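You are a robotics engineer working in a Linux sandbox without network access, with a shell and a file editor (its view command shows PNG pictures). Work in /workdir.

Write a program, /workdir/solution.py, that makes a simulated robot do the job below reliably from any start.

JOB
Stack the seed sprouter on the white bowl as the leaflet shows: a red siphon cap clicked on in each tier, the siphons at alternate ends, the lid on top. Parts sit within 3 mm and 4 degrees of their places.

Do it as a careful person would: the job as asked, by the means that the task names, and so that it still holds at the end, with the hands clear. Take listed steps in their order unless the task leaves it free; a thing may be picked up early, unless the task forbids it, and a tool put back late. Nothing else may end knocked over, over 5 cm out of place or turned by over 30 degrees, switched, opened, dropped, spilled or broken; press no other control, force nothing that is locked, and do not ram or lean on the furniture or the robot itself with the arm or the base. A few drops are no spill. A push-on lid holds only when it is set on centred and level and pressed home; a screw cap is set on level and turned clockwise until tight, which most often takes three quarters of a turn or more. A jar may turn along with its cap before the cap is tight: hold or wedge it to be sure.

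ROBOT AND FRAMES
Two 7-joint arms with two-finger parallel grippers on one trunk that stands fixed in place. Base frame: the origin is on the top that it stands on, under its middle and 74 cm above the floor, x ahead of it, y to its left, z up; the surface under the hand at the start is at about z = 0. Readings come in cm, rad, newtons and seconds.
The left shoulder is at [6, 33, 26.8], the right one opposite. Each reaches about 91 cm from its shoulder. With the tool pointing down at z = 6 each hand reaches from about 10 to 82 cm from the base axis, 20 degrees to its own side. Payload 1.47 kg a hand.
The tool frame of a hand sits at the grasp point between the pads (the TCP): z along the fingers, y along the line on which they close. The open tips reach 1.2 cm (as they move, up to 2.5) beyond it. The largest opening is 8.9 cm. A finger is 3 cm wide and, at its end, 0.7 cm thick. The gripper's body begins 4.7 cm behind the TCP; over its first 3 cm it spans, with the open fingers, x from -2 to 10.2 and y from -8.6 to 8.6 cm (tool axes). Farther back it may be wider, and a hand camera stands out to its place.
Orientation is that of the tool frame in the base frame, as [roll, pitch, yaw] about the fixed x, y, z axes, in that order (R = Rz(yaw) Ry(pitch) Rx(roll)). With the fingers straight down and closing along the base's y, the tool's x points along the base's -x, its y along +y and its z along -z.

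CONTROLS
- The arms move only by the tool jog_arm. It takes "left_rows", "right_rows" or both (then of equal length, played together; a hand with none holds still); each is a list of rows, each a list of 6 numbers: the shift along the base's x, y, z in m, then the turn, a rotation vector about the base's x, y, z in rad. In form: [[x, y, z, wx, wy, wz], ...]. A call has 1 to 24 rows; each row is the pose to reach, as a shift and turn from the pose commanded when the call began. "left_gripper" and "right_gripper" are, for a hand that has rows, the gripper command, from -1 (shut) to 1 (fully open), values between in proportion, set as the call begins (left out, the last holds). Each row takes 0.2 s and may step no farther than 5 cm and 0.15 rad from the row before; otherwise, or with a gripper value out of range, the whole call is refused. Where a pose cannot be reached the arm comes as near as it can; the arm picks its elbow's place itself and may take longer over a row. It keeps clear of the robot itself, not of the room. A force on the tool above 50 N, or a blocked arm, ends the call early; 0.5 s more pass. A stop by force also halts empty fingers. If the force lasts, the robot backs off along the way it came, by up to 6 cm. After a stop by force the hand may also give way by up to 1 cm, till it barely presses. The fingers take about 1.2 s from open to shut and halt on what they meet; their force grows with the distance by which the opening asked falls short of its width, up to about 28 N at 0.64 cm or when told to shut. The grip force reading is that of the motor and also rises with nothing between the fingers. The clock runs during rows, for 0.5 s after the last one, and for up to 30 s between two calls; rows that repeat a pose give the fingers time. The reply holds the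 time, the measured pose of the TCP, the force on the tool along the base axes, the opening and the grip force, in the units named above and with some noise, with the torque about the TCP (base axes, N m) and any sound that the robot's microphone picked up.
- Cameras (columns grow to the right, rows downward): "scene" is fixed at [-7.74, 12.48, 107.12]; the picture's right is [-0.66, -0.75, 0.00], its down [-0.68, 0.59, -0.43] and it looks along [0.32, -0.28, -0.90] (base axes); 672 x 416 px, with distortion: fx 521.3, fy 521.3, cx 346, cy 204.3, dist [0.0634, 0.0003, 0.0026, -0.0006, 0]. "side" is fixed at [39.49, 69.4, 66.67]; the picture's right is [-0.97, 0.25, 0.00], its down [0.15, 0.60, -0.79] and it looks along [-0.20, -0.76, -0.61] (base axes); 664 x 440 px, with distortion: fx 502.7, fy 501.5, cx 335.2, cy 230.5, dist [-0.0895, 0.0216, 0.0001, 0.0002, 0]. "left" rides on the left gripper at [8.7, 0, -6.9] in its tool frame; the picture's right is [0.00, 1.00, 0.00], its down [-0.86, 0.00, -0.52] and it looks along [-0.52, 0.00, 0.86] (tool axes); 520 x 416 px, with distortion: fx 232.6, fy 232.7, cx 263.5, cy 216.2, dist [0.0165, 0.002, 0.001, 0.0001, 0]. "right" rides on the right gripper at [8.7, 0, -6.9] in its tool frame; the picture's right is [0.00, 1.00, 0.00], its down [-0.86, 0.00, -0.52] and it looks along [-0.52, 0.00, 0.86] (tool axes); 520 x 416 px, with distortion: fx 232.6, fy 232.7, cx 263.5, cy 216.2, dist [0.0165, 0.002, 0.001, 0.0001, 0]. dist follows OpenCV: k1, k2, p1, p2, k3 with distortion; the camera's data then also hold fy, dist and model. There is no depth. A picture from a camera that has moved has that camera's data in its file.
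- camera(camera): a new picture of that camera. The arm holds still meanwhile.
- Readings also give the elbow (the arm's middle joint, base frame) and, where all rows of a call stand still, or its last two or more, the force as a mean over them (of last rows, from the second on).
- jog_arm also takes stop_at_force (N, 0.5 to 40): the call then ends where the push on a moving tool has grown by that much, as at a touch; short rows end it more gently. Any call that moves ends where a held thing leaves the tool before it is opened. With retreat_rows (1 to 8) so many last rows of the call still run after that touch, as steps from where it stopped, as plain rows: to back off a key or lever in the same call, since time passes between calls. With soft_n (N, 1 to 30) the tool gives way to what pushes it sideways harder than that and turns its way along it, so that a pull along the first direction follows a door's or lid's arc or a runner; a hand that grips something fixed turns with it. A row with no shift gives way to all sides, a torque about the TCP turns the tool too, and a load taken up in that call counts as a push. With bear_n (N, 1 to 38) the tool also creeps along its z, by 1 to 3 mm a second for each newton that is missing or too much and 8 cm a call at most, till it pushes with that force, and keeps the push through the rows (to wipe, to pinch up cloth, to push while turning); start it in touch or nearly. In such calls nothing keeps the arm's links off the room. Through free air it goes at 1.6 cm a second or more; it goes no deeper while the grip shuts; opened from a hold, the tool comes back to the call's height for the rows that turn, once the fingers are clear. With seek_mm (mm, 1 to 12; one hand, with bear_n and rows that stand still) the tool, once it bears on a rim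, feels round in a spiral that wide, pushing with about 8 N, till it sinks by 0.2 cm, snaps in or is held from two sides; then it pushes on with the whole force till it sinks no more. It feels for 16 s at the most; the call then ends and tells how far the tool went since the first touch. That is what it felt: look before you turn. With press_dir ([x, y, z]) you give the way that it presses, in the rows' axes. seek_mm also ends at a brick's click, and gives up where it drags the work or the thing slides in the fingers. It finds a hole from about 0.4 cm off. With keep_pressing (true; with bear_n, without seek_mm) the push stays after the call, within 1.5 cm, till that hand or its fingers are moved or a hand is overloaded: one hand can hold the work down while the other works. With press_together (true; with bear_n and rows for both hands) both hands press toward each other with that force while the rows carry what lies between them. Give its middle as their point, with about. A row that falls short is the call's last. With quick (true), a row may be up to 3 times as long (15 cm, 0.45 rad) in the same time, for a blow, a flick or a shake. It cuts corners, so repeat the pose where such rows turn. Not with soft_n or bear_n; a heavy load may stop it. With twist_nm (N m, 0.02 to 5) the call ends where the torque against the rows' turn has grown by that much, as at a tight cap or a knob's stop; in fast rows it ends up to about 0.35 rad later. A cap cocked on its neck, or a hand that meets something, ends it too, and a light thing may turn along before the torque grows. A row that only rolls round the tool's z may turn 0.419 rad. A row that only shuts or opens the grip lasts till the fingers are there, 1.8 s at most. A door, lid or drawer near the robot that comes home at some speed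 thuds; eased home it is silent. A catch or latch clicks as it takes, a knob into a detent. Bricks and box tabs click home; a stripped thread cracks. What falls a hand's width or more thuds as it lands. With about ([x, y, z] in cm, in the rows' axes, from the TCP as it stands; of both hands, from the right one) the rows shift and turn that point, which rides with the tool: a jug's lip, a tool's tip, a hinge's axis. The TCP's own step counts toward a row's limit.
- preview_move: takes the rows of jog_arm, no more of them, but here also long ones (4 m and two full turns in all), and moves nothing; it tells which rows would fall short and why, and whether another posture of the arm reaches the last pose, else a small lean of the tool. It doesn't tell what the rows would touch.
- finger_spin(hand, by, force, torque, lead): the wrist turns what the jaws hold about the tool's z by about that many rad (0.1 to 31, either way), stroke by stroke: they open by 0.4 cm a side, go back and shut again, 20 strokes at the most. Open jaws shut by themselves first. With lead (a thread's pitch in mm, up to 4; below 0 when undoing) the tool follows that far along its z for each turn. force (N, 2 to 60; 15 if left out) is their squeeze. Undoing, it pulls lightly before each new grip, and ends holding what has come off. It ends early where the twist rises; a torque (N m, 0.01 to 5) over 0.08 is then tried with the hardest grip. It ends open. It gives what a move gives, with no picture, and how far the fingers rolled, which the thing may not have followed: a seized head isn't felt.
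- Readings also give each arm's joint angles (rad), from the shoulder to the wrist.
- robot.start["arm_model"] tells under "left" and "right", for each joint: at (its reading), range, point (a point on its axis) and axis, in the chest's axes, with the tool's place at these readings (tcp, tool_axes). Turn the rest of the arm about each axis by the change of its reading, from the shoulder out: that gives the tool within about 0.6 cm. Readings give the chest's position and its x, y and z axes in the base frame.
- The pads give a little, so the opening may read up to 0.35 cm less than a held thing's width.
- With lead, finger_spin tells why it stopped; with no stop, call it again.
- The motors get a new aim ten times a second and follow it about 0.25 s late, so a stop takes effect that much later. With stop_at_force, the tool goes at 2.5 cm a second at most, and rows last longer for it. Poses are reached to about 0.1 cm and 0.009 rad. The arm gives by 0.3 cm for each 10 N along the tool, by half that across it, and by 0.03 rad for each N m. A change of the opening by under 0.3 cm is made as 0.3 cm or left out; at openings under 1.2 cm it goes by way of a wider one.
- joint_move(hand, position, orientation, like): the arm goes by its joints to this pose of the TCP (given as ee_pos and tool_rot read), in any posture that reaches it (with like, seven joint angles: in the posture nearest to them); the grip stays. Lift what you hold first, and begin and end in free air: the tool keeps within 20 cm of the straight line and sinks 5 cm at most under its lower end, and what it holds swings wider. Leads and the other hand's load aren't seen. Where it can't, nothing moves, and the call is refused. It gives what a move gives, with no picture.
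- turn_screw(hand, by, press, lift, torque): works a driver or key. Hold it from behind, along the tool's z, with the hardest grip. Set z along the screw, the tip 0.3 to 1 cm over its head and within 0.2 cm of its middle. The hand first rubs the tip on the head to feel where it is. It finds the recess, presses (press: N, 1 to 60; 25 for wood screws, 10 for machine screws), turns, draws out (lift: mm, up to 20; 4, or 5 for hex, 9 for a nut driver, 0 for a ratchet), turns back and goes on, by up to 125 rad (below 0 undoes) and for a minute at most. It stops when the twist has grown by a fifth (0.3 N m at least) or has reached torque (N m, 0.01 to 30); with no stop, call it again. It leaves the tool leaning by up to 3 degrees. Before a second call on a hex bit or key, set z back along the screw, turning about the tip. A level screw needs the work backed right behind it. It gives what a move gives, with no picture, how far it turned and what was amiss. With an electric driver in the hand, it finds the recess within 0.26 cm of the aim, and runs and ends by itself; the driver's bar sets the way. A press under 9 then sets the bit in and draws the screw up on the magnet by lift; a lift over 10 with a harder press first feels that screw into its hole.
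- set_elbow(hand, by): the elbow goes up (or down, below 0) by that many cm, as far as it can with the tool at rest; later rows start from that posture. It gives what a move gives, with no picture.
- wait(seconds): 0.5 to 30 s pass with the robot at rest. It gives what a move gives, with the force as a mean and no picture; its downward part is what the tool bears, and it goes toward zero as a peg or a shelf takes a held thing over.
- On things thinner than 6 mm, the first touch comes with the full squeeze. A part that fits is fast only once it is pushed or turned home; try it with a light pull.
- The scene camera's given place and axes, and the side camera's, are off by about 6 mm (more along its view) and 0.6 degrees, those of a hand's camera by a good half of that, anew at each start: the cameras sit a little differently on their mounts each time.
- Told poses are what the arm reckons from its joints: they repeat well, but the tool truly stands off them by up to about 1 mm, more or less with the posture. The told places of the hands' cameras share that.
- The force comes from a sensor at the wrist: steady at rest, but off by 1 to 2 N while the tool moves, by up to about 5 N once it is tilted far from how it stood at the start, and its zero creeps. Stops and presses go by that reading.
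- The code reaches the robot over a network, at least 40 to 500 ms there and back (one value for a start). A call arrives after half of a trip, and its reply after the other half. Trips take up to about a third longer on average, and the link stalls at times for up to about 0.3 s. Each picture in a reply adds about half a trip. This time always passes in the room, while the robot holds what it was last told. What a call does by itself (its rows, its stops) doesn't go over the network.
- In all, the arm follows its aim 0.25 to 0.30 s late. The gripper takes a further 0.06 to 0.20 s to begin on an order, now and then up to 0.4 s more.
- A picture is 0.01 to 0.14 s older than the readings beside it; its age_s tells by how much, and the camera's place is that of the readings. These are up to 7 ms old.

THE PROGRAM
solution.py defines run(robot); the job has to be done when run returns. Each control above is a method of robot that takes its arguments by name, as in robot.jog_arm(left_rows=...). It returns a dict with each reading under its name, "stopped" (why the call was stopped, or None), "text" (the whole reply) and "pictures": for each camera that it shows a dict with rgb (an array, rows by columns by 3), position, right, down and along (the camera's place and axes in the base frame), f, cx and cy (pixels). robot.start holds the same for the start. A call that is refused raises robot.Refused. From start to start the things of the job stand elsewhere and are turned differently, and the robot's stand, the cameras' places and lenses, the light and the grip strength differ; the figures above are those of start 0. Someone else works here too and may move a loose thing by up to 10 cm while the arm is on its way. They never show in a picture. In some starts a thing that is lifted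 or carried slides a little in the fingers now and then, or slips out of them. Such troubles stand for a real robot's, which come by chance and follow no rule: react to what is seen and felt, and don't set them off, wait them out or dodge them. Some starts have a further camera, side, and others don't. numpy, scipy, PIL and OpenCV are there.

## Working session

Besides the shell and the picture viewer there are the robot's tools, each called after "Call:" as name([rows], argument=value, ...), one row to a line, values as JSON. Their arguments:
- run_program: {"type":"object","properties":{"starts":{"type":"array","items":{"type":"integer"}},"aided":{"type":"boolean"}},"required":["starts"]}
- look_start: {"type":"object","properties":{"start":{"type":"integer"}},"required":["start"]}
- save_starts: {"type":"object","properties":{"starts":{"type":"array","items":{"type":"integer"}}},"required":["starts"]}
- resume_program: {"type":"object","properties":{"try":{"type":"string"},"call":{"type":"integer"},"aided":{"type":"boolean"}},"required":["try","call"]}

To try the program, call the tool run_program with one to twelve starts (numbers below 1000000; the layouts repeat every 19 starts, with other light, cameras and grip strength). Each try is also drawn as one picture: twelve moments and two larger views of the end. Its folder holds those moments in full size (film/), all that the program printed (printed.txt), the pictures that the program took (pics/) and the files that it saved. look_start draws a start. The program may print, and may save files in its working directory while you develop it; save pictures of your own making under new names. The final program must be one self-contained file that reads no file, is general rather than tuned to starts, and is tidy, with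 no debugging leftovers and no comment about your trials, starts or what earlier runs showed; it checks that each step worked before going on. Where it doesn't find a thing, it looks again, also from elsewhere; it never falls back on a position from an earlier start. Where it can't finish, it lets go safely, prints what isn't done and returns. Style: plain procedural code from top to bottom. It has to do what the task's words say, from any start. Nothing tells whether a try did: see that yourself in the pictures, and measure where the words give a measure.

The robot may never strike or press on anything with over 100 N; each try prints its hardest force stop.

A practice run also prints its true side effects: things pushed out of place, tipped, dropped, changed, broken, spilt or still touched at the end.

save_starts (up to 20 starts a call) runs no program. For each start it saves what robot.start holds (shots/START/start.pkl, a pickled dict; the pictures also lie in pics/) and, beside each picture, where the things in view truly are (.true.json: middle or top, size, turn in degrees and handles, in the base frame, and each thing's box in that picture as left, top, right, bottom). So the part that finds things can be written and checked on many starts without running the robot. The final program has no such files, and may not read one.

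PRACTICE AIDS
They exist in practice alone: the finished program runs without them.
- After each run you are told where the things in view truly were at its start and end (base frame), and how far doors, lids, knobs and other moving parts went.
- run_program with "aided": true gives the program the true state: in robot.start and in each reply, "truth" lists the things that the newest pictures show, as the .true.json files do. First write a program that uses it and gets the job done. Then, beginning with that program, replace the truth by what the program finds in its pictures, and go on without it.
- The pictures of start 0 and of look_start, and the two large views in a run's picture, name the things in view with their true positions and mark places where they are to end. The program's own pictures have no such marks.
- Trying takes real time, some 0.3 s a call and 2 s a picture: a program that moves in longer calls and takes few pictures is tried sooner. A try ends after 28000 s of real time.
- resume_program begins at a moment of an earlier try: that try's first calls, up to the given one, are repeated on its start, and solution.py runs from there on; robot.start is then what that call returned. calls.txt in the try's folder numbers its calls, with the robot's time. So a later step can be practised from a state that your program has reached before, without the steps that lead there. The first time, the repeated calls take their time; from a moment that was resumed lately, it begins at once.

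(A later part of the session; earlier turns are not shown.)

```bash
cd /workdir && grep -c -E "NOPATH|FAIL" /tmp/plan_a.txt /tmp/plan_b.txt; cat src/c_vision.py
```

```text
/tmp/plan_a.txt:0
/tmp/plan_b.txt:0
# ---------------------------------------------------------------- pictures

def placed(item, points):
    return points @ item["R"].T + item["p"]


def moved(item, change, frame=None):
    """The thing shifted and turned in its own frame, or in another one."""
    origin, axes = frame or (item["p"], item["R"])
    rotation = Rotation.from_rotvec(axes @ change[3:]).as_matrix()
    return {**item, "p": origin + axes @ change[:3] + rotation @ (item["p"] - origin), "R": rotation @ item["R"]}


def held(hand):
    """What a hand holds, in the base frame."""
    p, R = pose(hand)
    load = state["load"][hand]
    return thing(load["kind"], p + R @ load["p"], R @ load["R"])


def in_tool(p, R, item):
    return thing(item["kind"], (item["p"] - p) @ R, R.T @ item["R"])


def corners(kind):
    """Points whose hull is the thing; for all but a cap, the first ring of them is the rim."""
    if kind == "cap":
        angles = np.linspace(0, 2 * np.pi, 32, endpoint=False)
        rings = ((CAP_RADIUS, -CAP_HALF), (CAP_RADIUS, CAP_HALF - 0.12), (CAP_RADIUS - 0.12, CAP_HALF))
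        return np.vstack([np.c_[r * np.cos(angles), r * np.sin(angles), np.full(32, z)] for r, z in rings])
    if kind == "leaflet":
        side = ((-1, 0), (LEAFLET_DEPTH, 0), (LEAFLET_SLOPE + 2, LEAFLET_HEIGHT), (LEAFLET_SLOPE - 0.5, LEAFLET_HEIGHT))
        return np.array([(x, s * (LEAFLET_HALF + 1), z) for x, z in side for s in (-1, 1)])
    rings = ((0, 0), (0, FOOT - DEPTH[kind]), (WALL, -DEPTH[kind]))
    return np.vstack([np.c_[outline(inset), np.full(len(outline()), z)] for inset, z in rings])


def in_camera(view, points):
    camera = moved(view["told"], state["mount"][view["name"]])
    return (points - camera["p"]) @ camera["R"]


def eye(view):
    return moved(view["told"], state["mount"][view["name"]])["p"]


def project(view, points):
    v = in_camera(view, points)
    x, y = np.clip(np.moveaxis(v[..., :2] / np.maximum(v[..., 2:], 0.05), -1, 0), -30, 30)
    k1, k2, p1, p2, k3 = view["dist"]
    r2 = np.minimum(x * x + y * y, 2.5)
    gain = 1 + r2 * (k1 + r2 * (k2 + r2 * k3))
    bent = [x * gain + 2 * p1 * x * y + p2 * (r2 + 2 * x * x), y * gain + p1 * (r2 + 2 * y * y) + 2 * p2 * x * y]
    return np.stack(bent, -1) * view["focal"] + view["centre"]


def ray(view, pixel):
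    K = np.array([[view["focal"][0], 0, view["centre"][0]], [0, view["focal"][1], view["centre"][1]], [0, 0, 1]])
    flat = cv2.undistortPoints(np.array([[pixel]], float), K, view["dist"])[0, 0]
    return unit(moved(view["told"], state["mount"][view["name"]])["R"] @ np.r_[flat, 1])


def sample(image, pixels):
    return map_coordinates(image, [pixels[..., 1], pixels[..., 0]], order=1, output=np.float32)


def cover(view, mask, points):
    """Blank out what lies behind the hull of these points."""
    ahead = points[in_camera(view, points)[:, 2] > 0.5]
    if len(ahead) >= 3:
        cv2.fillConvexPoly(mask, cv2.convexHull(project(view, ahead).round().astype(np.int32)), 0)


def past_hand(view, hand):
    """1 where the camera's own hand is not in the way."""
    mask = np.zeros(view["shape"], np.float32)
    mask[3:-3, 3:-3] = 1
    p, R = pose(hand)
    inner, tip = opening(hand) / 2, tip_reach(opening(hand))
    finger = ((-0.05, tip + 0.12), (0.8, tip + 0.12), (1.55, tip - 2), (1.7, tip - 4), (-0.05, -4.7))
    link = ((1.9, tip - 4.0), (4.6 - inner / 4, -4.7), (0, -4.7))
    for part in (finger, link):
        for side in (-1, 1):
            cover(view, mask, np.array([(x, side * (inner + y), z) for x in (-1.6, 1.6) for y, z in part]) @ R.T + p)
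    cover(view, mask, np.array([(x, y, z) for x in (-3.0, 3.2) for y in (-6, 6) for z in (-4.55, -7)]) @ R.T + p)
    return mask


def past_robot(view, hand):
    """1 where no part of the robot is in the way."""
    mask = view["near"].copy()
    star = unit(np.array([v for v in np.ndindex(3, 3, 3) if v != (1, 1, 1)]) - 1.0)
    for centre, radius in zip(POST_BALLS[:, :3], POST_BALLS[:, 3]):
        cover(view, mask, centre + radius * star)
    for arm in HANDS:
        centres, radii, _, links = robot_balls(arm, joints(arm), opening(arm))
        for centre, radius, link in zip(centres[0], radii, links):
            if arm != hand or link <= 2:
                cover(view, mask, centre + (radius + 0.5) * star)
    return mask


def take_picture(name):
    """A picture with maps of how green, white and red it is when set against the table's wood."""
    call("wait", seconds=0.5)
    return read_picture(name, call("camera", camera=name)["pictures"][name])


def read_picture(name, shot):
    p, R = pose(name)
    told = thing("camera", p + R @ CAMERA_PLACE, R @ np.c_[[0, 1, 0], CAMERA_DOWN, CAMERA_ALONG])
    view = {"name": name, "told": told, "shape": shot["rgb"].shape[:2],
            "focal": np.array([shot["f"], shot.get("fy", shot["f"])]), "centre": np.array([shot["cx"], shot["cy"]]),
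            "dist": np.array(shot.get("dist", np.zeros(5)), float)}
    view["near"] = past_hand(view, name)
    view["free"] = past_robot(view, name)
    rgb = cv2.GaussianBlur(np.asarray(shot["rgb"], np.float32), (0, 0), 0.7)
    if name not in state["wood"]:
        pixels = project(view, ground_grid(10, 60, -45, 50, 1.0, 0.0))
        colours = np.stack([sample(rgb[..., k], pixels) for k in range(3)], -1)[sample(view["free"], pixels) > 0.5]
        colours = (colours + 1) / (colours[:, :1] + 1)
        warm = colours[(colours[:, 1] < 0.97) & (colours[:, 1] > 0.55)]
        state["wood"][name] = np.median(warm[warm[:, 2] <= np.percentile(warm[:, 2], 75)], axis=0)
    r, g, b = np.moveaxis(rgb / state["wood"][name], -1, 0)
    plain = 0.68 * r + 0.32 * b
    view["bright"] = r
    view["blue"] = np.log((b + 6) / (r + 6))
    view["amount"] = {"green": g - plain, "white": b - r, "red": (r - g) / np.sqrt(r + g + 20)}
    green = np.clip((np.log((g + 6) / (plain + 6)) - 0.08) / 0.2, 0, 1)
    view["share"] = {"green": green, "white": np.clip((view["blue"] - 0.06) / 0.2, 0, 1) * (1 - green),
                     "red": np.clip((np.log((r + 6) / (g + 6)) - 0.1) / 0.4, 0, 1)}
    return view


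def hide(view, items):
    """The same picture with these things blanked out."""
    mask = view["free"].copy()
    for item in items:
        if item is not None:
            cover(view, mask, placed(item, corners(item["kind"]) * 1.04))
    return {**view, "free": mask}


def ground_grid(x0, x1, y0, y1, cell, z):
    y, x = np.meshgrid(np.arange(y0, y1, cell), np.arange(x0, x1, cell))
    return np.stack([x, y, np.full(x.shape, z)], -1)


def from_above(views, colour, grid):
    """How much of a colour the points of a grid show (0.5 where no picture has them), and which are seen."""
    total, weight = np.zeros((2,) + grid.shape[:-1], np.float32)
    for view in views:
        pixels = project(view, grid)
        steep = np.abs(unit(grid - eye(view))[..., 2]) ** 12 * (sample(view["free"], pixels) > 0.99)
        total += steep * sample(view["share"][colour], pixels)
        weight += steep
    return np.where(weight > 0, total / (weight + 1e-20), 0.5).astype(np.float32), weight > 0


# ---------------------------------------------------------------- fitting outlines

def hull_points(view, item, local):
    """Points of a thing evenly along the outline that these corners make in a picture, and the outline's normals."""
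    v = in_camera(view, placed(item, local))
    flat = v[:, :2] / np.maximum(v[:, 2:], 0.5)
    a = cv2.convexHull(flat.astype(np.float32), returnPoints=False)[:, 0]
    b = np.roll(a, -1)
    length = np.linalg.norm(flat[b] - flat[a], axis=1)
    ends = np.cumsum(length)
    along = np.linspace(0, ends[-1], 48 if item["kind"] == "cap" else 180, endpoint=False)
    k = np.searchsorted(ends, along, side="right")
    share = ((ends[k] - along) / length[k] / v[a[k], 2])[:, None]
    share /= share + ((along - ends[k] + length[k]) / length[k] / v[b[k], 2])[:, None]
    return local[b[k]] + share * (local[a[k]] - local[b[k]]), unit(flat[b[k]] - flat[a[k]])[:, ::-1] * [1, -1]


def contour(view, item, rim_only):
    """Where a thing's colour ends in a picture; a tier's glossy wall shows no green at a grazing angle."""
    local = corners(item["kind"])
    if item["kind"] == "cap":
        points, normals = hull_points(view, item, local)
        use = (points[:, 2] < 0.1 - CAP_HALF) | (not rim_only)
        return points[use], normals[use]
    rim, low = hull_points(view, item, local[:len(outline())]), hull_points(view, item, local)
    points, normals = np.vstack([rim[0], low[0]]), np.vstack([rim[1], low[1]])
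    outward = unit(np.sign(points) * np.maximum(np.abs(points) - [HALF_LENGTH - CORNER, HALF_WIDTH - CORNER, 9], 0))
    facing = (unit((eye(view) - item["p"]) @ item["R"] - points) * outward).sum(1)
    grazing, plain = (0.17, 0.32) if item["kind"] == "tier" else (0.0, -0.1)
    use = np.where(np.arange(len(points)) < len(rim[0]), facing < grazing,
                   (facing > plain) & (points[:, 2] < -1e-6) & (not rim_only))
    return points[use], normals[use]


def edge_points(view, item, reach, rim_only):
    """Where a thing's outline runs in a picture: its own points, their pixels and normals, and how many were sought."""
    points, normals = contour(view, item, rim_only)
    pixels = project(view, placed(item, points))
    use = (sample(view["free"], pixels + 3 * normals) > 0.99) & (sample(view["free"], pixels - 3 * normals) > 0.99)
    points, pixels, normals = points[use], pixels[use], normals[use]
    steps = np.arange(-reach - 4, reach + 4.1, 0.25)
    across = pixels[:, None] + steps[:, None] * normals[:, None]
    colour = COLOUR[item["kind"]]
    share = sample(view["share"][colour], across)
    profile = share if reach > 2 else sample(view["amount"][colour], across)
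    fall = -gaussian_filter1d(profile, 3, axis=1, order=1)
    fall *= (sample(view["free"], across) > 0.99) * (1 - 0.4 * (steps / reach) ** 2 * (reach > 2))
    best = fall[:, 16:-16].argmax(1) + 16
    rows = np.arange(len(best))
    before, peak, after = fall[rows, best - 1], fall[rows, best], fall[rows, best + 1]
    offset = steps[best] + 0.125 * np.clip((after - before) / np.maximum(2 * peak - before - after, 1e-6), -1, 1)
    good = (share[rows, best - 8] - share[rows, best + 12] > 0.25) & (peak >= np.maximum(before, after))
    return points[good], (pixels + offset[:, None] * normals)[good], normals[good], len(points)


def edge_errors(view, item, edges):
    points, pixels, normals, _ = edges
    return ((project(view, placed(item, points)) - pixels) * normals).sum(1)


def softened(errors, scale):
    """Errors far over the scale count less and less."""
    return np.sign(errors) * scale * np.sqrt(np.log1p((errors / scale) ** 2))


def fit(views, item, doubt, reaches=(12, 6, 3, 2, 2), rim_only=False, frame=None):
    """Lay a thing's outline on the pictures' edges; doubt tells how far each of its six freedoms may be off.

    The result also holds the share of the outline that was found, and how well that fixes its place.
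    """
    doubt = np.array(doubt, float)
    blur = BLUR * (2.4 if item["kind"] == "cap" else 1)
    change = np.zeros(7)        # the seventh is how far blur and shade shift all edges outward

    def errors(x):
        now = moved(item, x[:6] * doubt, frame)
        return np.concatenate([edge_errors(view, now, e) + blur * x[6] for view, e in zip(views, edges)])

    for reach in reaches:
        edges = [edge_points(view, moved(item, change[:6] * doubt, frame), reach, rim_only) for view in views]
        solution = least_squares(lambda x: np.r_[softened(errors(x), max(0.6, reach / 3)), x], change, max_nfev=25)
        change = solution.x
    left = np.abs(errors(change))
    J = solution.jac[:-7, :6][left < 1]
    spread = np.sqrt(np.diag(np.linalg.inv(J.T @ J + np.eye(6)))) * doubt
    return {**moved(item, change[:6] * doubt, frame), "found": (left < 1).sum() / max(sum(e[3] for e in edges), 8 if item["kind"] == "cap" else 20),
            "error": np.minimum(np.r_[left, np.abs(change)], 2).mean(), "spread": np.linalg.norm(spread[:3]), "edges": edges}


def best_change(view, item, changes, frame, rim_only):
    """Of these changes, the one that best lays a thing's outline on the edge of its colour."""
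    points, normals = contour(view, item, rim_only)
    pixels = project(view, np.array([placed(moved(item, change, frame), points) for change in changes]))
    share, score = view["share"][COLOUR[item["kind"]]], 0.0
    for width in (2, 4) if item["kind"] == "cap" else (3, 8):
        inner, outer = pixels - width * normals, pixels + width * normals
        score += (sample(share, inner) - sample(share, outer)) * sample(view["free"], inner) * sample(view["free"], outer)
    return changes[score.sum(1).argmax()]


def fit_mount(hand, bowl, sightings):
    """Correct a hand camera's told place from the bowl's rim in several pictures.

    Gives the bowl as it then stands, and whether all the pictures agree.
    """
    bowl = thing("bowl", [*bowl["p"][:2], BOWL_HEIGHT], turn("z", yaw_of(bowl["R"])))

    def errors(x):
        state["mount"][hand] = x[:6] * MOUNT_DOUBT
        now = moved(bowl, x[7:13] * STANDING["bowl"])
        return [edge_errors(view, {**now, "p": now["p"] + ARM_DOUBT * off}, edges) + BLUR * x[6]
                for (view, edges), off in zip(sightings, x[13:].reshape(-1, 3))]

    x = np.zeros(13 + 3 * len(sightings))
    for scale in (8.0, 0.8):
        x = least_squares(lambda x: np.r_[softened(np.concatenate(errors(x)), scale), x], x, max_nfev=30).x
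    left = np.array([np.median(np.abs(e)) for e in errors(x)])
    log("   mount", hand, state["mount"][hand][:3], np.degrees(state["mount"][hand][3:]), "bias", BLUR * x[6], left, moved(bowl, x[7:13] * STANDING["bowl"])["p"], "arm", np.abs(x[13:]).max() * ARM_DOUBT)
    return moved(bowl, x[7:13] * STANDING["bowl"]), left.max() < 0.7 and np.abs(x[13:]).max() < 6


# ---------------------------------------------------------------- finding things

def find_trays(views, kind, height, box, count):
    """The best places for a bowl, tier or lid within a box (x0, x1, y0, y1), each with its score."""
    cell = 0.4
    grid = ground_grid(box[0] - 10, box[1] + 10, box[2] - 10, box[3] + 10, cell, height - (1.5 if kind == "tier" else 0))
    image = from_above(views, COLOUR[kind], grid)[0]
    stamp = ground_grid(-10.4, 10.5, -10.4, 10.5, cell, 0.0)
    if kind == "tier":
        glare = from_above(views, "white", grid)[0]
        bonus = np.minimum(cv2.blur(image, (25, 25)) - 0.5, 0)
        image = np.maximum(image, np.minimum(image + glare, 0.7))
    else:
        green, seen = from_above(views, "green", grid + UP * (1.0 if kind == "lid" else -2.0))
        knob = np.minimum(cv2.dilate(cv2.blur(green * seen, (3, 3)), np.ones((7, 7))), 0.8)
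        bonus = 0.6 * (knob - 0.8 if kind == "lid" else -knob)
    yaws = np.arange(0, 180, 6)
    scores = []
    for yaw in yaws:
        d = across_outline(stamp @ turn("z", yaw))
        inner, outer = (d < -0.2) & (d > -2.5), (d > 0.2) & (d < 1.6)
        kernel = (inner / inner.sum() - 0.8 * outer / outer.sum()).astype(np.float32)
        scores.append(cv2.filter2D(image, -1, kernel) + bonus)
    scores = np.array(scores)[:, 25:-25, 25:-25]
    grid = grid[25:-25, 25:-25]
    found = []
    for _ in range(count):
        k, i, j = np.unravel_index(scores.argmax(), scores.shape)
        found.append({**thing(kind, [*grid[i, j, :2], height], turn("z", yaws[k])), "score": scores[k, i, j]})
        scores[:, across_outline((grid - found[-1]["p"]) @ found[-1]["R"]) < 3.5] = -1
    return found


def find_leaflet(views):
    """The leaflet is a long white sheet whose lower edge stands on the table, facing the robot."""
    grid = ground_grid(25, 80, -60, 70, 0.5, 0.0)
    image = from_above(views, "white", grid)[0]
    stamp = ground_grid(-10, 10.1, -26, 26.1, 0.5, 0.0)
    best = (-np.inf, None)
    for yaw in np.arange(-16, 17, 1.0):
        x, y, _ = np.moveaxis(stamp @ turn("z", yaw), -1, 0)
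        inner = (x > 0) & (x < 2) & (np.abs(y) < LEAFLET_HALF)
        outer = (np.abs(x) < 2) & (np.abs(y) < LEAFLET_HALF + 3) & ~inner
        score = cv2.filter2D(image, -1, (inner / inner.sum() - outer / outer.sum()).astype(np.float32))
        if score.max() > best[0]:
            best = (score.max(), thing("leaflet", grid.reshape(-1, 3)[score.argmax()], turn("z", yaw)))
    log("leaflet", best[0], best[1]["p"], yaw_of(best[1]["R"]))
    return best[1] if best[0] > 0.4 else None


def find_table_ends(views):
    """How far the wood runs to the right, where a wall stands, and to the left."""
    grid = ground_grid(12, 42, -90, 90, 1.0, 0.0)
    white, seen = from_above(views, "white", grid)
    wood = ((white < 0.25) & seen).mean(0) > 0.35
    return grid[0, wood, 1].min() + 1.5, grid[0, wood, 1].max()


def red_spots(view, height):
    """Cap-sized red spots: each with its place at this height, its pixel and its outline."""
    count, labels, stats, centres = cv2.connectedComponentsWithStats(
        ((view["share"]["red"] > 0.7) & (view["free"] > 0)).astype(np.uint8))
    spots = []
    for k in np.flatnonzero(stats[1:count, 4] >= 5) + 1:
        direction = ray(view, centres[k])
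        p = eye(view) + direction * (height - eye(view)[2]) / min(direction[2], -0.1)
        area = stats[k, 4] * (in_camera(view, p)[2] / view["focal"][0]) ** 2
        if 0.5 < area < 16 and view["share"]["red"][labels == k].max() > 0.99:
            hull = cv2.convexHull(np.argwhere(labels == k)[:, ::-1].astype(np.float32))[:, 0]
            spots.append({"p": p, "pixel": hull.min(0) / 2 + hull.max(0) / 2, "hull": hull, "area": area})
    return spots


def fit_cap(views, spots):
    """A cap from its spot in each of two or more pictures, with either end taken for the shut one."""
    across = [np.eye(3) - np.outer(d, d) for d in (ray(view, spot["pixel"]) for view, spot in zip(views, spots))]
    p = np.linalg.solve(sum(across), sum(M @ eye(view) for M, view in zip(across, views)))
    angles = np.linspace(0, 2 * np.pi, 16, endpoint=False)
    ways = np.array([np.cos(angles), np.sin(angles)])

    def misfit(cap):
        gaps = [(project(view, placed(cap, corners("cap"))) @ ways).max(0) - (spot["hull"] @ ways).max(0)
                for view, spot in zip(views, spots)]
        return sum(np.var(gap[:8] + gap[8:]) for gap in gaps)

    caps = []
    for tilts, lean_doubt in (((0,), 0.01), ((90,), 0.01), ((30, 60), 0.3)):
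        guesses = [thing("cap", p, turn("z", yaw) @ turn("y", tilt)) for tilt in tilts for yaw in range(0, 360, 12)]
        guess = min(guesses, key=misfit)
        level = (p, turn("z", np.degrees(np.arctan2(-guess["R"][0, 1], guess["R"][1, 1]))))
        cap = fit(views, guess, (1, 1, 1, 0.01, lean_doubt, 0.5), (4, 3, 2, 2), frame=level)
        leaning = 15 < tilt_of(cap["R"]) % 90 < 75
        if leaning or lean_doubt < 0.1:
            caps.append((cap["found"] - cap["error"] / 3 - 0.06 * leaning, cap))
    log("   cap fits", [(round(tilt_of(c["R"])), round(c["found"], 2), round(c["error"], 2)) for _, c in caps])
    cap = max(caps, key=lambda pair: pair[0])[1]
    tilt, heading = tilt_of(cap["R"]), heading_of(cap["R"][:, 2])
    return {**cap, "R": turn("z", heading) @ turn("y", tilt if 15 < tilt % 90 < 75 else 90 * round(tilt / 90))}


def hole_votes(view, cap):
    """Above 0 where the picture shows that the cap's z points to its shut end, below 0 for the reverse.

    The open end has a hole that is darker than the wall on either side of it.
    """
    sight = unit(eye(view) - cap["p"]) @ cap["R"]
    end, across = np.sign(sight[2]), unit(np.cross(UP, sight) + [1e-3, 0, 0])
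    a, b = np.meshgrid([-0.66, 0.66, -0.25, -0.12, 0, 0.12, 0.25], np.linspace(-0.3, 0.3, 7))
    pixels = project(view, placed(cap, UP * end * CAP_HALF + a[..., None] * across + b[..., None] * np.cross(UP, across)))
    if sample(view["free"], pixels).min() < 0.99 or sample(view["share"]["red"], pixels[:, :2]).mean(0).min() < 0.3:
        return 0.0
    bright = sample(view["bright"], pixels)
    ratio = np.percentile(bright[:, 2:], 20) / bright[:, :2].mean(0).min()
    log("   end", end, "facing", abs(sight[2]), "ratio", ratio) if abs(sight[2]) > 0.33 else None
    return end * np.clip((ratio - 0.87) / 0.12, -1, 1) * np.clip((abs(sight[2]) - 0.33) / 0.22, 0, 1)


def spigot_votes(view, tier):
    """Above 0 where the spigot is at the tier's +x end: it is round, and the ribs stop short of it."""
    marks = []
    for end in (1, -1):
        patch = ground_grid(4.0, 6.3, -3.2, 3.21, 0.08, -3.5) * [end, 1, 1]
        pixels = project(view, placed(tier, patch))
        if sample(view["free"], pixels).mean() < 0.95:
            return 0.0
        image = np.log(sample(view["bright"], pixels) + 10)
        side, strips = np.abs(patch[0, :, 1]), image.mean(0)
        ribs = np.abs(strips - gaussian_filter1d(strips, 3))[(side > 1.4) & (side < 3)].mean()
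        marks.append(np.log((np.abs(image[4:] - image[:-4])[:, side < 1.0].mean() + 1e-3) / (ribs + 1e-3)))
    log("   spigot", marks[0] - marks[1])
    return marks[0] - marks[1]


def dot_votes(view, bowl):
    """Above 0 where the picture shows that the bowl's blue dot is on its -y wall, below 0 for the reverse."""
    angles = np.linspace(0, 2 * np.pi, 12, endpoint=False)
    for side in (-1, 1):
        middle = np.array([0.0, side * HALF_WIDTH, -BOWL_HEIGHT / 2])
        disc = middle + 0.55 * np.c_[np.cos(angles), np.zeros(12), np.sin(angles)]
        pixels = project(view, placed(bowl, np.array([disc, disc + [2.3, 0, 0], disc - [2.3, 0, 0]])))
        facing = unit(eye(view) - placed(bowl, middle)) @ bowl["R"][:, 1] * side
        if facing > 0.25 and sample(view["free"], pixels).min() > 0.99:
            blue = sample(view["blue"], pixels).mean(1)
            log("   dot side", side, "facing", facing, blue[0] - blue[1:].mean())
            return -side * np.clip((blue[0] - blue[1:].mean() - 0.12) / 0.1, -1, 1)
    return 0.0
```

```bash
cd /workdir && cat src/d_look.py src/g_run.py dev_wrap.py
```

```text
# ---------------------------------------------------------------- looking about

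def busy_penalty(hand):
    """It is worth a little to go on with the arm that is at work."""
    return 0.6 * (np.abs(joints(hand) - PARKED).max() < 0.2)


def aim(target, eyes, hands=HANDS, most=22.0):
    """A plan to put a hand camera at one of these (cost, place), with the target well in its picture."""
    options = []
    for cost, place in eyes:
        sight = unit(target - place)
        for lean in (CAMERA_SLANT, 12.0, -8.0):
            for yaw in range(0, 360, 30):
                R = tool_axes(yaw, lean)
                off = np.degrees(np.arccos(min(1.0, sight @ R @ CAMERA_ALONG)))
                if off < most and sight @ R @ CAMERA_DOWN < 0.15:
                    options.append({"cost": cost + off / 50, "route": [(place - R @ CAMERA_PLACE, R)]})
    return cheapest(choose(hand, [{**option, "cost": option["cost"] + busy_penalty(hand)} for option in options],
                           WIDE, floor=SAFE_HEIGHT + 0.4) for hand in hands)


def look(plan):
    if not (plan and travel(plan)):
        return None
    set_gap(plan["hand"], WIDE)
    return take_picture(plan["hand"])


def look_down(target, height, hands=HANDS):
    eyes = [(np.hypot(x, y) / 3 + up / 5, target + [x, y, height + up])
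            for x, y in ((0, 0), (3, 0), (0, 3), (0, -3), (7, 0)) for up in (0, 4)]
    return look(aim(target, eyes, hands))


def nearer_hand(item):
    return "left" if item["p"][1] > 0 else "right"


def box_round(item, reach):
    x, y, _ = item["p"]
    return x - reach, x + reach, y - reach, y + reach


def same_way(item, like):
    """These things look the same after half a turn: take the way round that is nearer to the known one."""
    return item if item["R"][:, 0] @ like["R"][:, 0] > 0 else {**item, "R": item["R"] @ turn("z", 180)}


def well_seen(item, share=0.6):
    return item is not None and item["found"] > share and item["spread"] < 0.25


def stack_top():
    return stack_parts()[-1]


def note_stack(top):
    yaw = yaw_of(top["R"]) + 180 * max(state["level"] - 1, 0)
    state["bowl"] = thing("bowl", top["p"] - UP * TIER_RISE * state["level"], turn("z", yaw))
    if state["level"] == 0 or np.linalg.norm(top["p"][:2] - state["plumb"]) > 0.5:
        state["plumb"] = top["p"][:2]


def find_stack(view):
    """Measure the stack's top rim anew; someone may have shifted it."""
    top = stack_top()
    doubt = (1, 1, 0.1, 0.003, 0.003, 0.1)
    seen = fit([view], top, doubt, rim_only=True)
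    if not well_seen(seen, 0.75):
        view = hide(view, [state["leaflet"]])
        rough = find_trays([view], top["kind"], top["p"][2], box_round(top, 12), 1)[0]
        again = fit([view], same_way(rough, top), doubt, rim_only=True)
        seen = again if again["found"] > seen["found"] else seen
    log("   stack", seen["p"], yaw_of(seen["R"]), "shift", seen["p"] - top["p"], "found", seen["found"], seen["spread"], "tilt", tilt_of(seen["R"]), off_truth(seen))
    if not well_seen(seen, 0.55) or abs(seen["p"][2] - top["p"][2]) > 0.5:
        return False
    note_stack(seen)
    return True


def extra_views():
    """Pictures from over the corners and the middle of the table."""
    views = []
    for x, y in ((22, 40), (45, 45), (33, 0), (14, -14), (24, state["side"] + 14), (48, state["side"] + 16)):
        views.append(look_down(np.array([x, y, 0.0]), 34))
    return [view for view in views if view]


def survey(thorough=False):
    """Find roughly all that is not stacked yet; tells whether all of it was found."""
    views = extra_views() if thorough else []
    for hand in sorted(HANDS, key=busy_penalty) * 2:
        go_to(hand, LOOKOUT)
    for hand in HANDS:
        set_gap(hand, WIDE)
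        views.append(take_picture(hand))
    if state["leaflet"] is None:
        state["leaflet"] = find_leaflet(views)
        state["side"], state["end"] = find_table_ends(views)
        if state["leaflet"] is not None:
            state["front"] = state["leaflet"]["p"][0] + LEAFLET_DEPTH
    views = [hide(view, [state["leaflet"]]) for view in views]
    table = (6, state["front"] - 5, state["side"] + 3, state["end"] - 3)
    lid = find_trays(views, "lid", BOARD + DEPTH["lid"], table, 1)[0]
    state["lid"] = lid if lid["score"] > 0.55 else None
    if state["level"] == 0 and state["astray"] is None:
        bowl = find_trays([hide(view, [state["lid"]]) for view in views], "bowl", BOWL_HEIGHT, table, 1)[0]
        if bowl["score"] > 0.5 and (state["bowl"] is None or np.linalg.norm(bowl["p"] - state["bowl"]["p"]) > 3):
            state["bowl"] = same_way(bowl, state["bowl"] or bowl)
    others = [hide(view, stack_parts() + [state["lid"]]) for view in views]
    tiers = find_trays(others, "tier", BOARD + DEPTH["tier"], table, 5)
    taken = [item["p"] for item in stack_parts() + [state["lid"]] if item is not None] + list(SHOULDER.values())
    state["tiers"] = [tier for tier in tiers if tier["score"] > 0.42
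                      and all(np.linalg.norm((tier["p"] - p)[:2]) > 6 for p in taken)][:3 - state["level"]]
    state["caps"] = []
    for view in sorted(views, key=lambda view: eye(view)[1]):
        for spot in red_spots(hide(view, stack_parts()), 1.5):
            x, y, _ = spot["p"]
            known = [cap for cap in state["caps"] if cap["source"] is not view]
            if -12 < x < state["front"] + 3 and state["side"] - 3 < y < state["end"] + 1:
                if all(np.linalg.norm(cap["p"] - spot["p"]) > 3 for cap in known):
                    state["caps"].append({**thing("cap", spot["p"], np.eye(3)), "source": view})
    log("survey", *[(t["kind"], t["p"], round(t["score"], 2)) for t in [lid] + tiers], "caps", [c["p"] for c in state["caps"]], "bowl", state["bowl"] and state["bowl"]["p"], state["side"], state["end"])
    return all_found()


def all_found():
    loose = len(state["tiers"]) + len(state["caps"]) + (state["lid"] is not None) + (state["astray"] is not None)
    return state["bowl"] is not None and loose + state["level"] + state["clicked"] + state["capped"] >= 7


def bowl_views(hand):
    """Where to look at the bowl from: near and far, off the picture's middle, and from both long sides."""
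    bowl = state["bowl"]
    outward = heading_of(bowl["p"] - SHOULDER[hand])
    views = []
    for yaw, aside, height in ((130, 0, 17), (0, 11, 24), (0, -11, 24), (-130, 0, 19)):
        options = []
        for swing in (0, 20, -20, 40, -40):
            for lean in (CAMERA_SLANT, 18.0):
                R = tool_axes(outward + yaw + swing, lean)
                place = bowl["p"] + UP * height + aside * R[:, 1]
                options.append({"cost": abs(swing) / 40 + (lean < 20), "route": [(place - R @ CAMERA_PLACE, R)]})
        views.append(options)
    for side in (90, -90):
        options = []
        for swing in (0, 15, -15, 30, -30):
            for slant in (44, 36):
                R = tool_axes(yaw_of(bowl["R"]) + side + swing, CAMERA_SLANT - slant)
                route = [(bowl["p"] - R @ (22 * CAMERA_ALONG + CAMERA_PLACE), R)]
                options.append({"cost": abs(swing) / 30 + (slant < 40), "route": route})
        views.insert(1 if (yaw_of(bowl["R"]) + side - outward) % 360 < 180 else -1, options)
    return views


def calibrate(hand):
    """Learn how the hand's camera really sits, from the bowl; also see on which side the bowl's blue dot is."""
    sightings, plans = [], bowl_views(hand)
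    for options in plans:
        view = look(choose(hand, options, WIDE, floor=SAFE_HEIGHT + 0.4))
        if view is None:
            continue
        view = hide(view, [state["leaflet"], state["lid"]])
        rough = same_way(find_trays([view], "bowl", BOWL_HEIGHT, box_round(state["bowl"], 12), 1)[0], state["bowl"])
        seen = fit([view], rough, (2, 2, 1, 0.02, 0.02, 0.2), rim_only=True)
        log("   bowl", seen["p"], yaw_of(seen["R"]), rough["score"], seen["found"], seen["spread"])
        if rough["score"] > 0.4 and np.linalg.norm((rough["p"] - state["bowl"]["p"])[:2]) > 3:
            state["bowl"] = rough
            return False
        if well_seen(seen):
            sightings.append((view, seen["edges"][0]))
    if len(sightings) < 4:
        return False
    bowl, agree = fit_mount(hand, state["bowl"], sightings)
    if not agree:
        state["mount"][hand] = np.zeros(6)
        return False
    state["dot"] += sum(dot_votes(view, bowl) for view, _ in sightings)
    note_stack(bowl)
    return True


def measure_tray(view, item):
    """A loose tier or the lid in a near picture, wherever it now stands."""
    kind = item["kind"]
    masked = hide(view, [other for other in obstacles([item]) if other["kind"] in ("leaflet", "bowl")])
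    seen = fit([view], item, STANDING[kind])
    if not well_seen(seen, 0.8):
        for rough in find_trays([masked], kind, item["p"][2], box_round(item, 12), 2):
            taken = any(np.linalg.norm((rough["p"] - o["p"])[:2]) < 4 for o in obstacles([item]) if o["kind"] == kind)
            for doubt in (STANDING[kind], (3, 3, 3, 0.3, 0.3, 0.3)) if rough["score"] > 0.35 and not taken else ():
                again = fit([view], same_way(rough, item), doubt, (20, 12, 6, 3, 2, 2))
                seen = again if again["found"] > seen["found"] + 0.05 else seen
    log("  ", kind, seen["p"], yaw_of(seen["R"]), "tilt", tilt_of(seen["R"]), "shift", seen["p"] - item["p"], "found", seen["found"], seen["spread"], off_truth(seen))
    if not well_seen(seen):
        return None
    shift = np.linalg.norm((seen["p"] - item["p"])[:2])
    item.update(p=seen["p"], R=seen["R"])
    return shift


def inspect_tray(item):
    """Look at a loose tier or the lid from straight above; of a tier, also see at which end its spigot is."""
    votes = 0.0
    for height in (18, 21, 16, 24):
        view = look_down(item["p"], height, [nearer_hand(item)]) or look_down(item["p"], height)
        shift = measure_tray(view, item) if view else None
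        if shift is None or shift > 2.5:
            continue
        votes += spigot_votes(view, item) if item["kind"] == "tier" else 9.0
        if abs(votes) > 1.5:
            item["R"] = item["R"] @ turn("z", 0 if votes > 0 else 180)
            return True
    return False


def nearest_spot(view, cap, reach=12.0):
    """The red spot that is this cap, and none of the others."""
    others = [c for c in state["caps"] if c is not cap]
    spots = red_spots(hide(view, [state["leaflet"]]), cap["p"][2])
    if state["clicked"] == state["level"] or cap["p"][2] < BOWL_HEIGHT:
        spots = [s for s in spots if all(sample(hide(view, stack_parts())["free"], s["pixel"][None]) > 0)]
    spots = [s for s in spots if np.linalg.norm(s["p"] - cap["p"]) < min(
        [reach] + [max(d, 12 * (d > 2.5)) for d in (np.linalg.norm((s["p"] - c["p"])[:2]) for c in others)])]
    return min(spots, key=lambda spot: np.linalg.norm(spot["p"] - cap["p"]), default=None)


def cap_eyes(cap, views, ends):
    """Places to see a cap from: in free sight, well apart from the earlier ones and, if asked, facing an end."""
    eyes = []
    blocking = obstacles([cap])
    for slant in (0, 20, 35, 48):
        for heading in range(0, 360, 30) if slant else (0,):
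            way = turn("z", heading) @ turn("y", slant) @ UP
            line = cap["p"] + np.linspace(1.5, 16, 20)[:, None] * way
            nearest = min([np.degrees(np.arccos(min(1, way @ unit(eye(view) - cap["p"])))) for view in views] + [40])
            room = min([distance_to(item, line).min() for item in blocking] + [1.6])
            facing = abs(way @ cap["R"][:, 2]) if ends else 1.0
            if room > 0.4 and nearest > 18 and facing > 0.45:
                cost = (40 - nearest) / 12 + 2.5 * (1.6 - room) + (0 if views else slant / 30) + 8 * max(0.72 - facing, 0)
                eyes += [(cost, cap["p"] + 19 * way), (cost + 0.5, cap["p"] + 23 * way)]
    return eyes


def inspect_cap(cap, hands=HANDS):
    """Look at a cap from several sides till its place and axis are known; also try to see which end is open."""
    views, spots, missed, known = [], [], [], False
    for looks in range(7):
        plan = aim(cap["p"], cap_eyes(cap, views + missed, known), [views[0]["name"]] if views else hands)
        if known and (plan is None or plan["cost"] > 6 or len(views) > 3):
            break
        if plan is None and views:
            hands, views, spots = [other(views[0]["name"])], [], []
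            continue
        view = look(plan)
        if view is None:
            continue
        spot = nearest_spot(view, cap)
        if spot is None:
            missed.append(view)
            if len(missed) > 1:
                return False
            continue
        if np.linalg.norm(spot["p"] - cap["p"]) > 2.5:
            views, spots, known = [], [], False
            cap["p"] = spot["p"]
            continue
        views, spots = views + [view], spots + [spot]
        if len(views) == 1:
            cap["p"] = spot["p"]
            continue
        seen = fit_cap(views[-3:], spots[-3:])
        log("   cap", seen["p"], seen["R"][:, 2], "found", seen["found"], seen["spread"], off_truth(seen))
        known = well_seen(seen, 0.7 if looks < 3 else 0.55) and seen["p"][2] > 0.3
        if not known:
            views, spots = views[-1:], spots[-1:]
            continue
        votes = sum(hole_votes(view, seen) for view in views)
        cap.update(p=seen["p"], R=seen["R"] @ turn("x", 0 if votes >= 0 else 180), sure=abs(votes) >= 0.8)
        if cap["sure"]:
            break
    return known
# ---------------------------------------------------------------- the job

def look_again(kind, attempt):
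    """After a failed step: put down what is held and find everything anew; tells whether the step is done after all."""
    for hand in HANDS:
        put_back(hand)
    if kind == "cap":
        check_cap()
    elif kind is not None and check_top(kind, attempt):
        return True
    if attempt % 4 == 3 or not survey():
        survey(thorough=True)
    if state["astray"] is not None:
        astray = state["astray"]
        for item in obstacles():
            if item["kind"] == kind and np.linalg.norm((item["p"] - astray["p"])[:2]) < (2 if kind == "cap" else 7):
                forget(item)
        if kind == "lid":
            state["lid"] = astray
        else:
            state[kind + "s"].append(astray)
    return False


def persist(step, kind, tries):
    """Try a step till it is seen to have worked."""
    for attempt in range(tries):
        log("STEP", step.__name__, attempt, "level", state["level"])
        try:
            if step(attempt) or look_again(kind, attempt):
                state["astray"] = None
                return True
        except state["robot"].Refused as refusal:
            print("A call was refused:", refusal)
    return False


def get_ready(attempt):
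    """Find the parts, learn how the hand cameras sit, and see which way round the bowl stands."""
    if attempt == 0 and not survey():
        return False
    for hand in HANDS:
        if state["bowl"] is None or not (state["mount"][hand].any() or calibrate(hand)):
            return False
    log("dot", state["dot"])
    if state["dot"] < 0:
        state["bowl"]["R"] = state["bowl"]["R"] @ turn("z", 180)
    return True


def run(robot):
    state.update(robot=robot, read=dict(robot.start), wood={}, mount={hand: np.zeros(6) for hand in HANDS},
                 load={hand: None for hand in HANDS}, bowl=None, leaflet=None, lid=None, tiers=[], caps=[],
                 level=0, clicked=0, capped=False, plumb=None, dot=0.0, heard="", astray=None, taken=None, places=[], failed=[],
                 unreached={hand: [] for hand in HANDS})
    # Till the walls are seen, the arms go no farther out than they stand at the start.
    centres, radii = robot_balls("right", joints("right"), WIDE)[:2]
    state.update(front=62.0, side=min(-47.0, (centres[0, :, 1] - radii).min() - 0.5))
    steps = [("finding the parts", get_ready, None, 5)]
    for number in (1, 2, 3):
        steps += [(f"tier {number}", stack_tier, "tier", 8), (f"the cap of tier {number}", fit_siphon, "cap", 12)]
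    steps.append(("the lid", close_lid, "lid", 8))
    while steps and persist(*steps[0][1:]):
        steps.pop(0)
    try:
        for hand in sorted(HANDS, key=busy_penalty):
            put_back(hand)
            go_to(hand, LOOKOUT)
    except robot.Refused as refusal:
        print("A call was refused:", refusal)
    print("Not done: " + ", ".join(step[0] for step in steps) + "." if steps else "The sprouter is stacked.")

# ---- development harness (not part of the final program)
import pickle as _pickle, time as _time, traceback as _tb
np.set_printoptions(precision=2, suppress=True, linewidth=220, legacy="1.25")
_LOG = open('log.txt', 'w')
class _Rec:
    def __init__(self, robot):
        self._r = robot; self.start = robot.start; self.Refused = robot.Refused; self.tape = []; self.truth = robot.start.get('truth')
        self._keep('start', {}, robot.start)
    def _keep(self, name, kw, reply):
        r = {k: v for k, v in reply.items() if k != 'pictures'}
        r['pictures'] = {c: {k: (v if k != 'rgb' else int(v.astype(np.int64).sum())) for k, v in p.items()} for c, p in (reply.get('pictures') or {}).items()}
        self.tape.append((name, kw, r))
    def __getattr__(self, name):
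        f = getattr(self._r, name)
        def g(**kw):
            try: reply = f(**kw)
            except self.Refused as e:
                self.tape.append((name, kw, str(e))); raise
            self._keep(name, kw, reply)
            if name == 'camera': self.truth = reply.get('truth')
            if reply.get('stopped') and 'stop_at_force' not in kw: log('   STOPPED', name, reply['stopped'])
            for l in reply.get('text', '').split('\n'):
                if 'leant' in l: log('   LEANT', l); print('LEANT', len(self.tape) - 1, l)
            if 'heard' in reply.get('text', ''): log('   HEARD', [l for l in reply['text'].split('\n') if 'heard' in l], reply.get('heard'))
            return reply
        return g
def log(*a):
    r = state.get('robot')
    print('[%d %.0fs]' % (len(r.tape) - 1, state['read'].get('clock', 0)) if hasattr(r, 'tape') else '', *[round(float(x), 2) if isinstance(x, (float, np.floating)) else x for x in a], flush=True, file=_LOG)
def off_truth(item):
    t = getattr(state['robot'], 'truth', None)
    if not t: return ''
    name, dz = {'bowl': ('drip bowl', 2.4), 'tier': ('sprouting tier', 2), 'lid': ('sprouter lid', -0.55), 'cap': ('siphon cap', 0)}[item['kind']]
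    mid = item['p'] - item['R'][:, 2] * dz
    c = [x for x in t if x['name'] == name]
    if not c: return ''
    x = min(c, key=lambda x: np.linalg.norm(mid - x['centre']))
    return 'ERR %s yaw %.0f tilt %s' % (mid - x['centre'], wrap(yaw_of(item['R']) - x['yaw']) if item['kind'] != 'cap' else 0, x['tilt'])
_run = run
def run(robot):
    rec = _Rec(robot); t0 = _time.process_time()
    try:
        import signal as _sg
        def _late(*a): raise TimeoutError('dev watchdog')
        _sg.signal(_sg.SIGPROF, _late); _sg.setitimer(_sg.ITIMER_PROF, 400)
    except Exception as e: print('no watchdog', e)
    try: _run(rec)
    except Exception: print(_tb.format_exc())
    finally:
        print('cpu', round(_time.process_time() - t0, 1))
        if getattr(robot, 'replaying', 0) is not True: _pickle.dump(rec.tape, open('tape.pkl', 'wb'))
```

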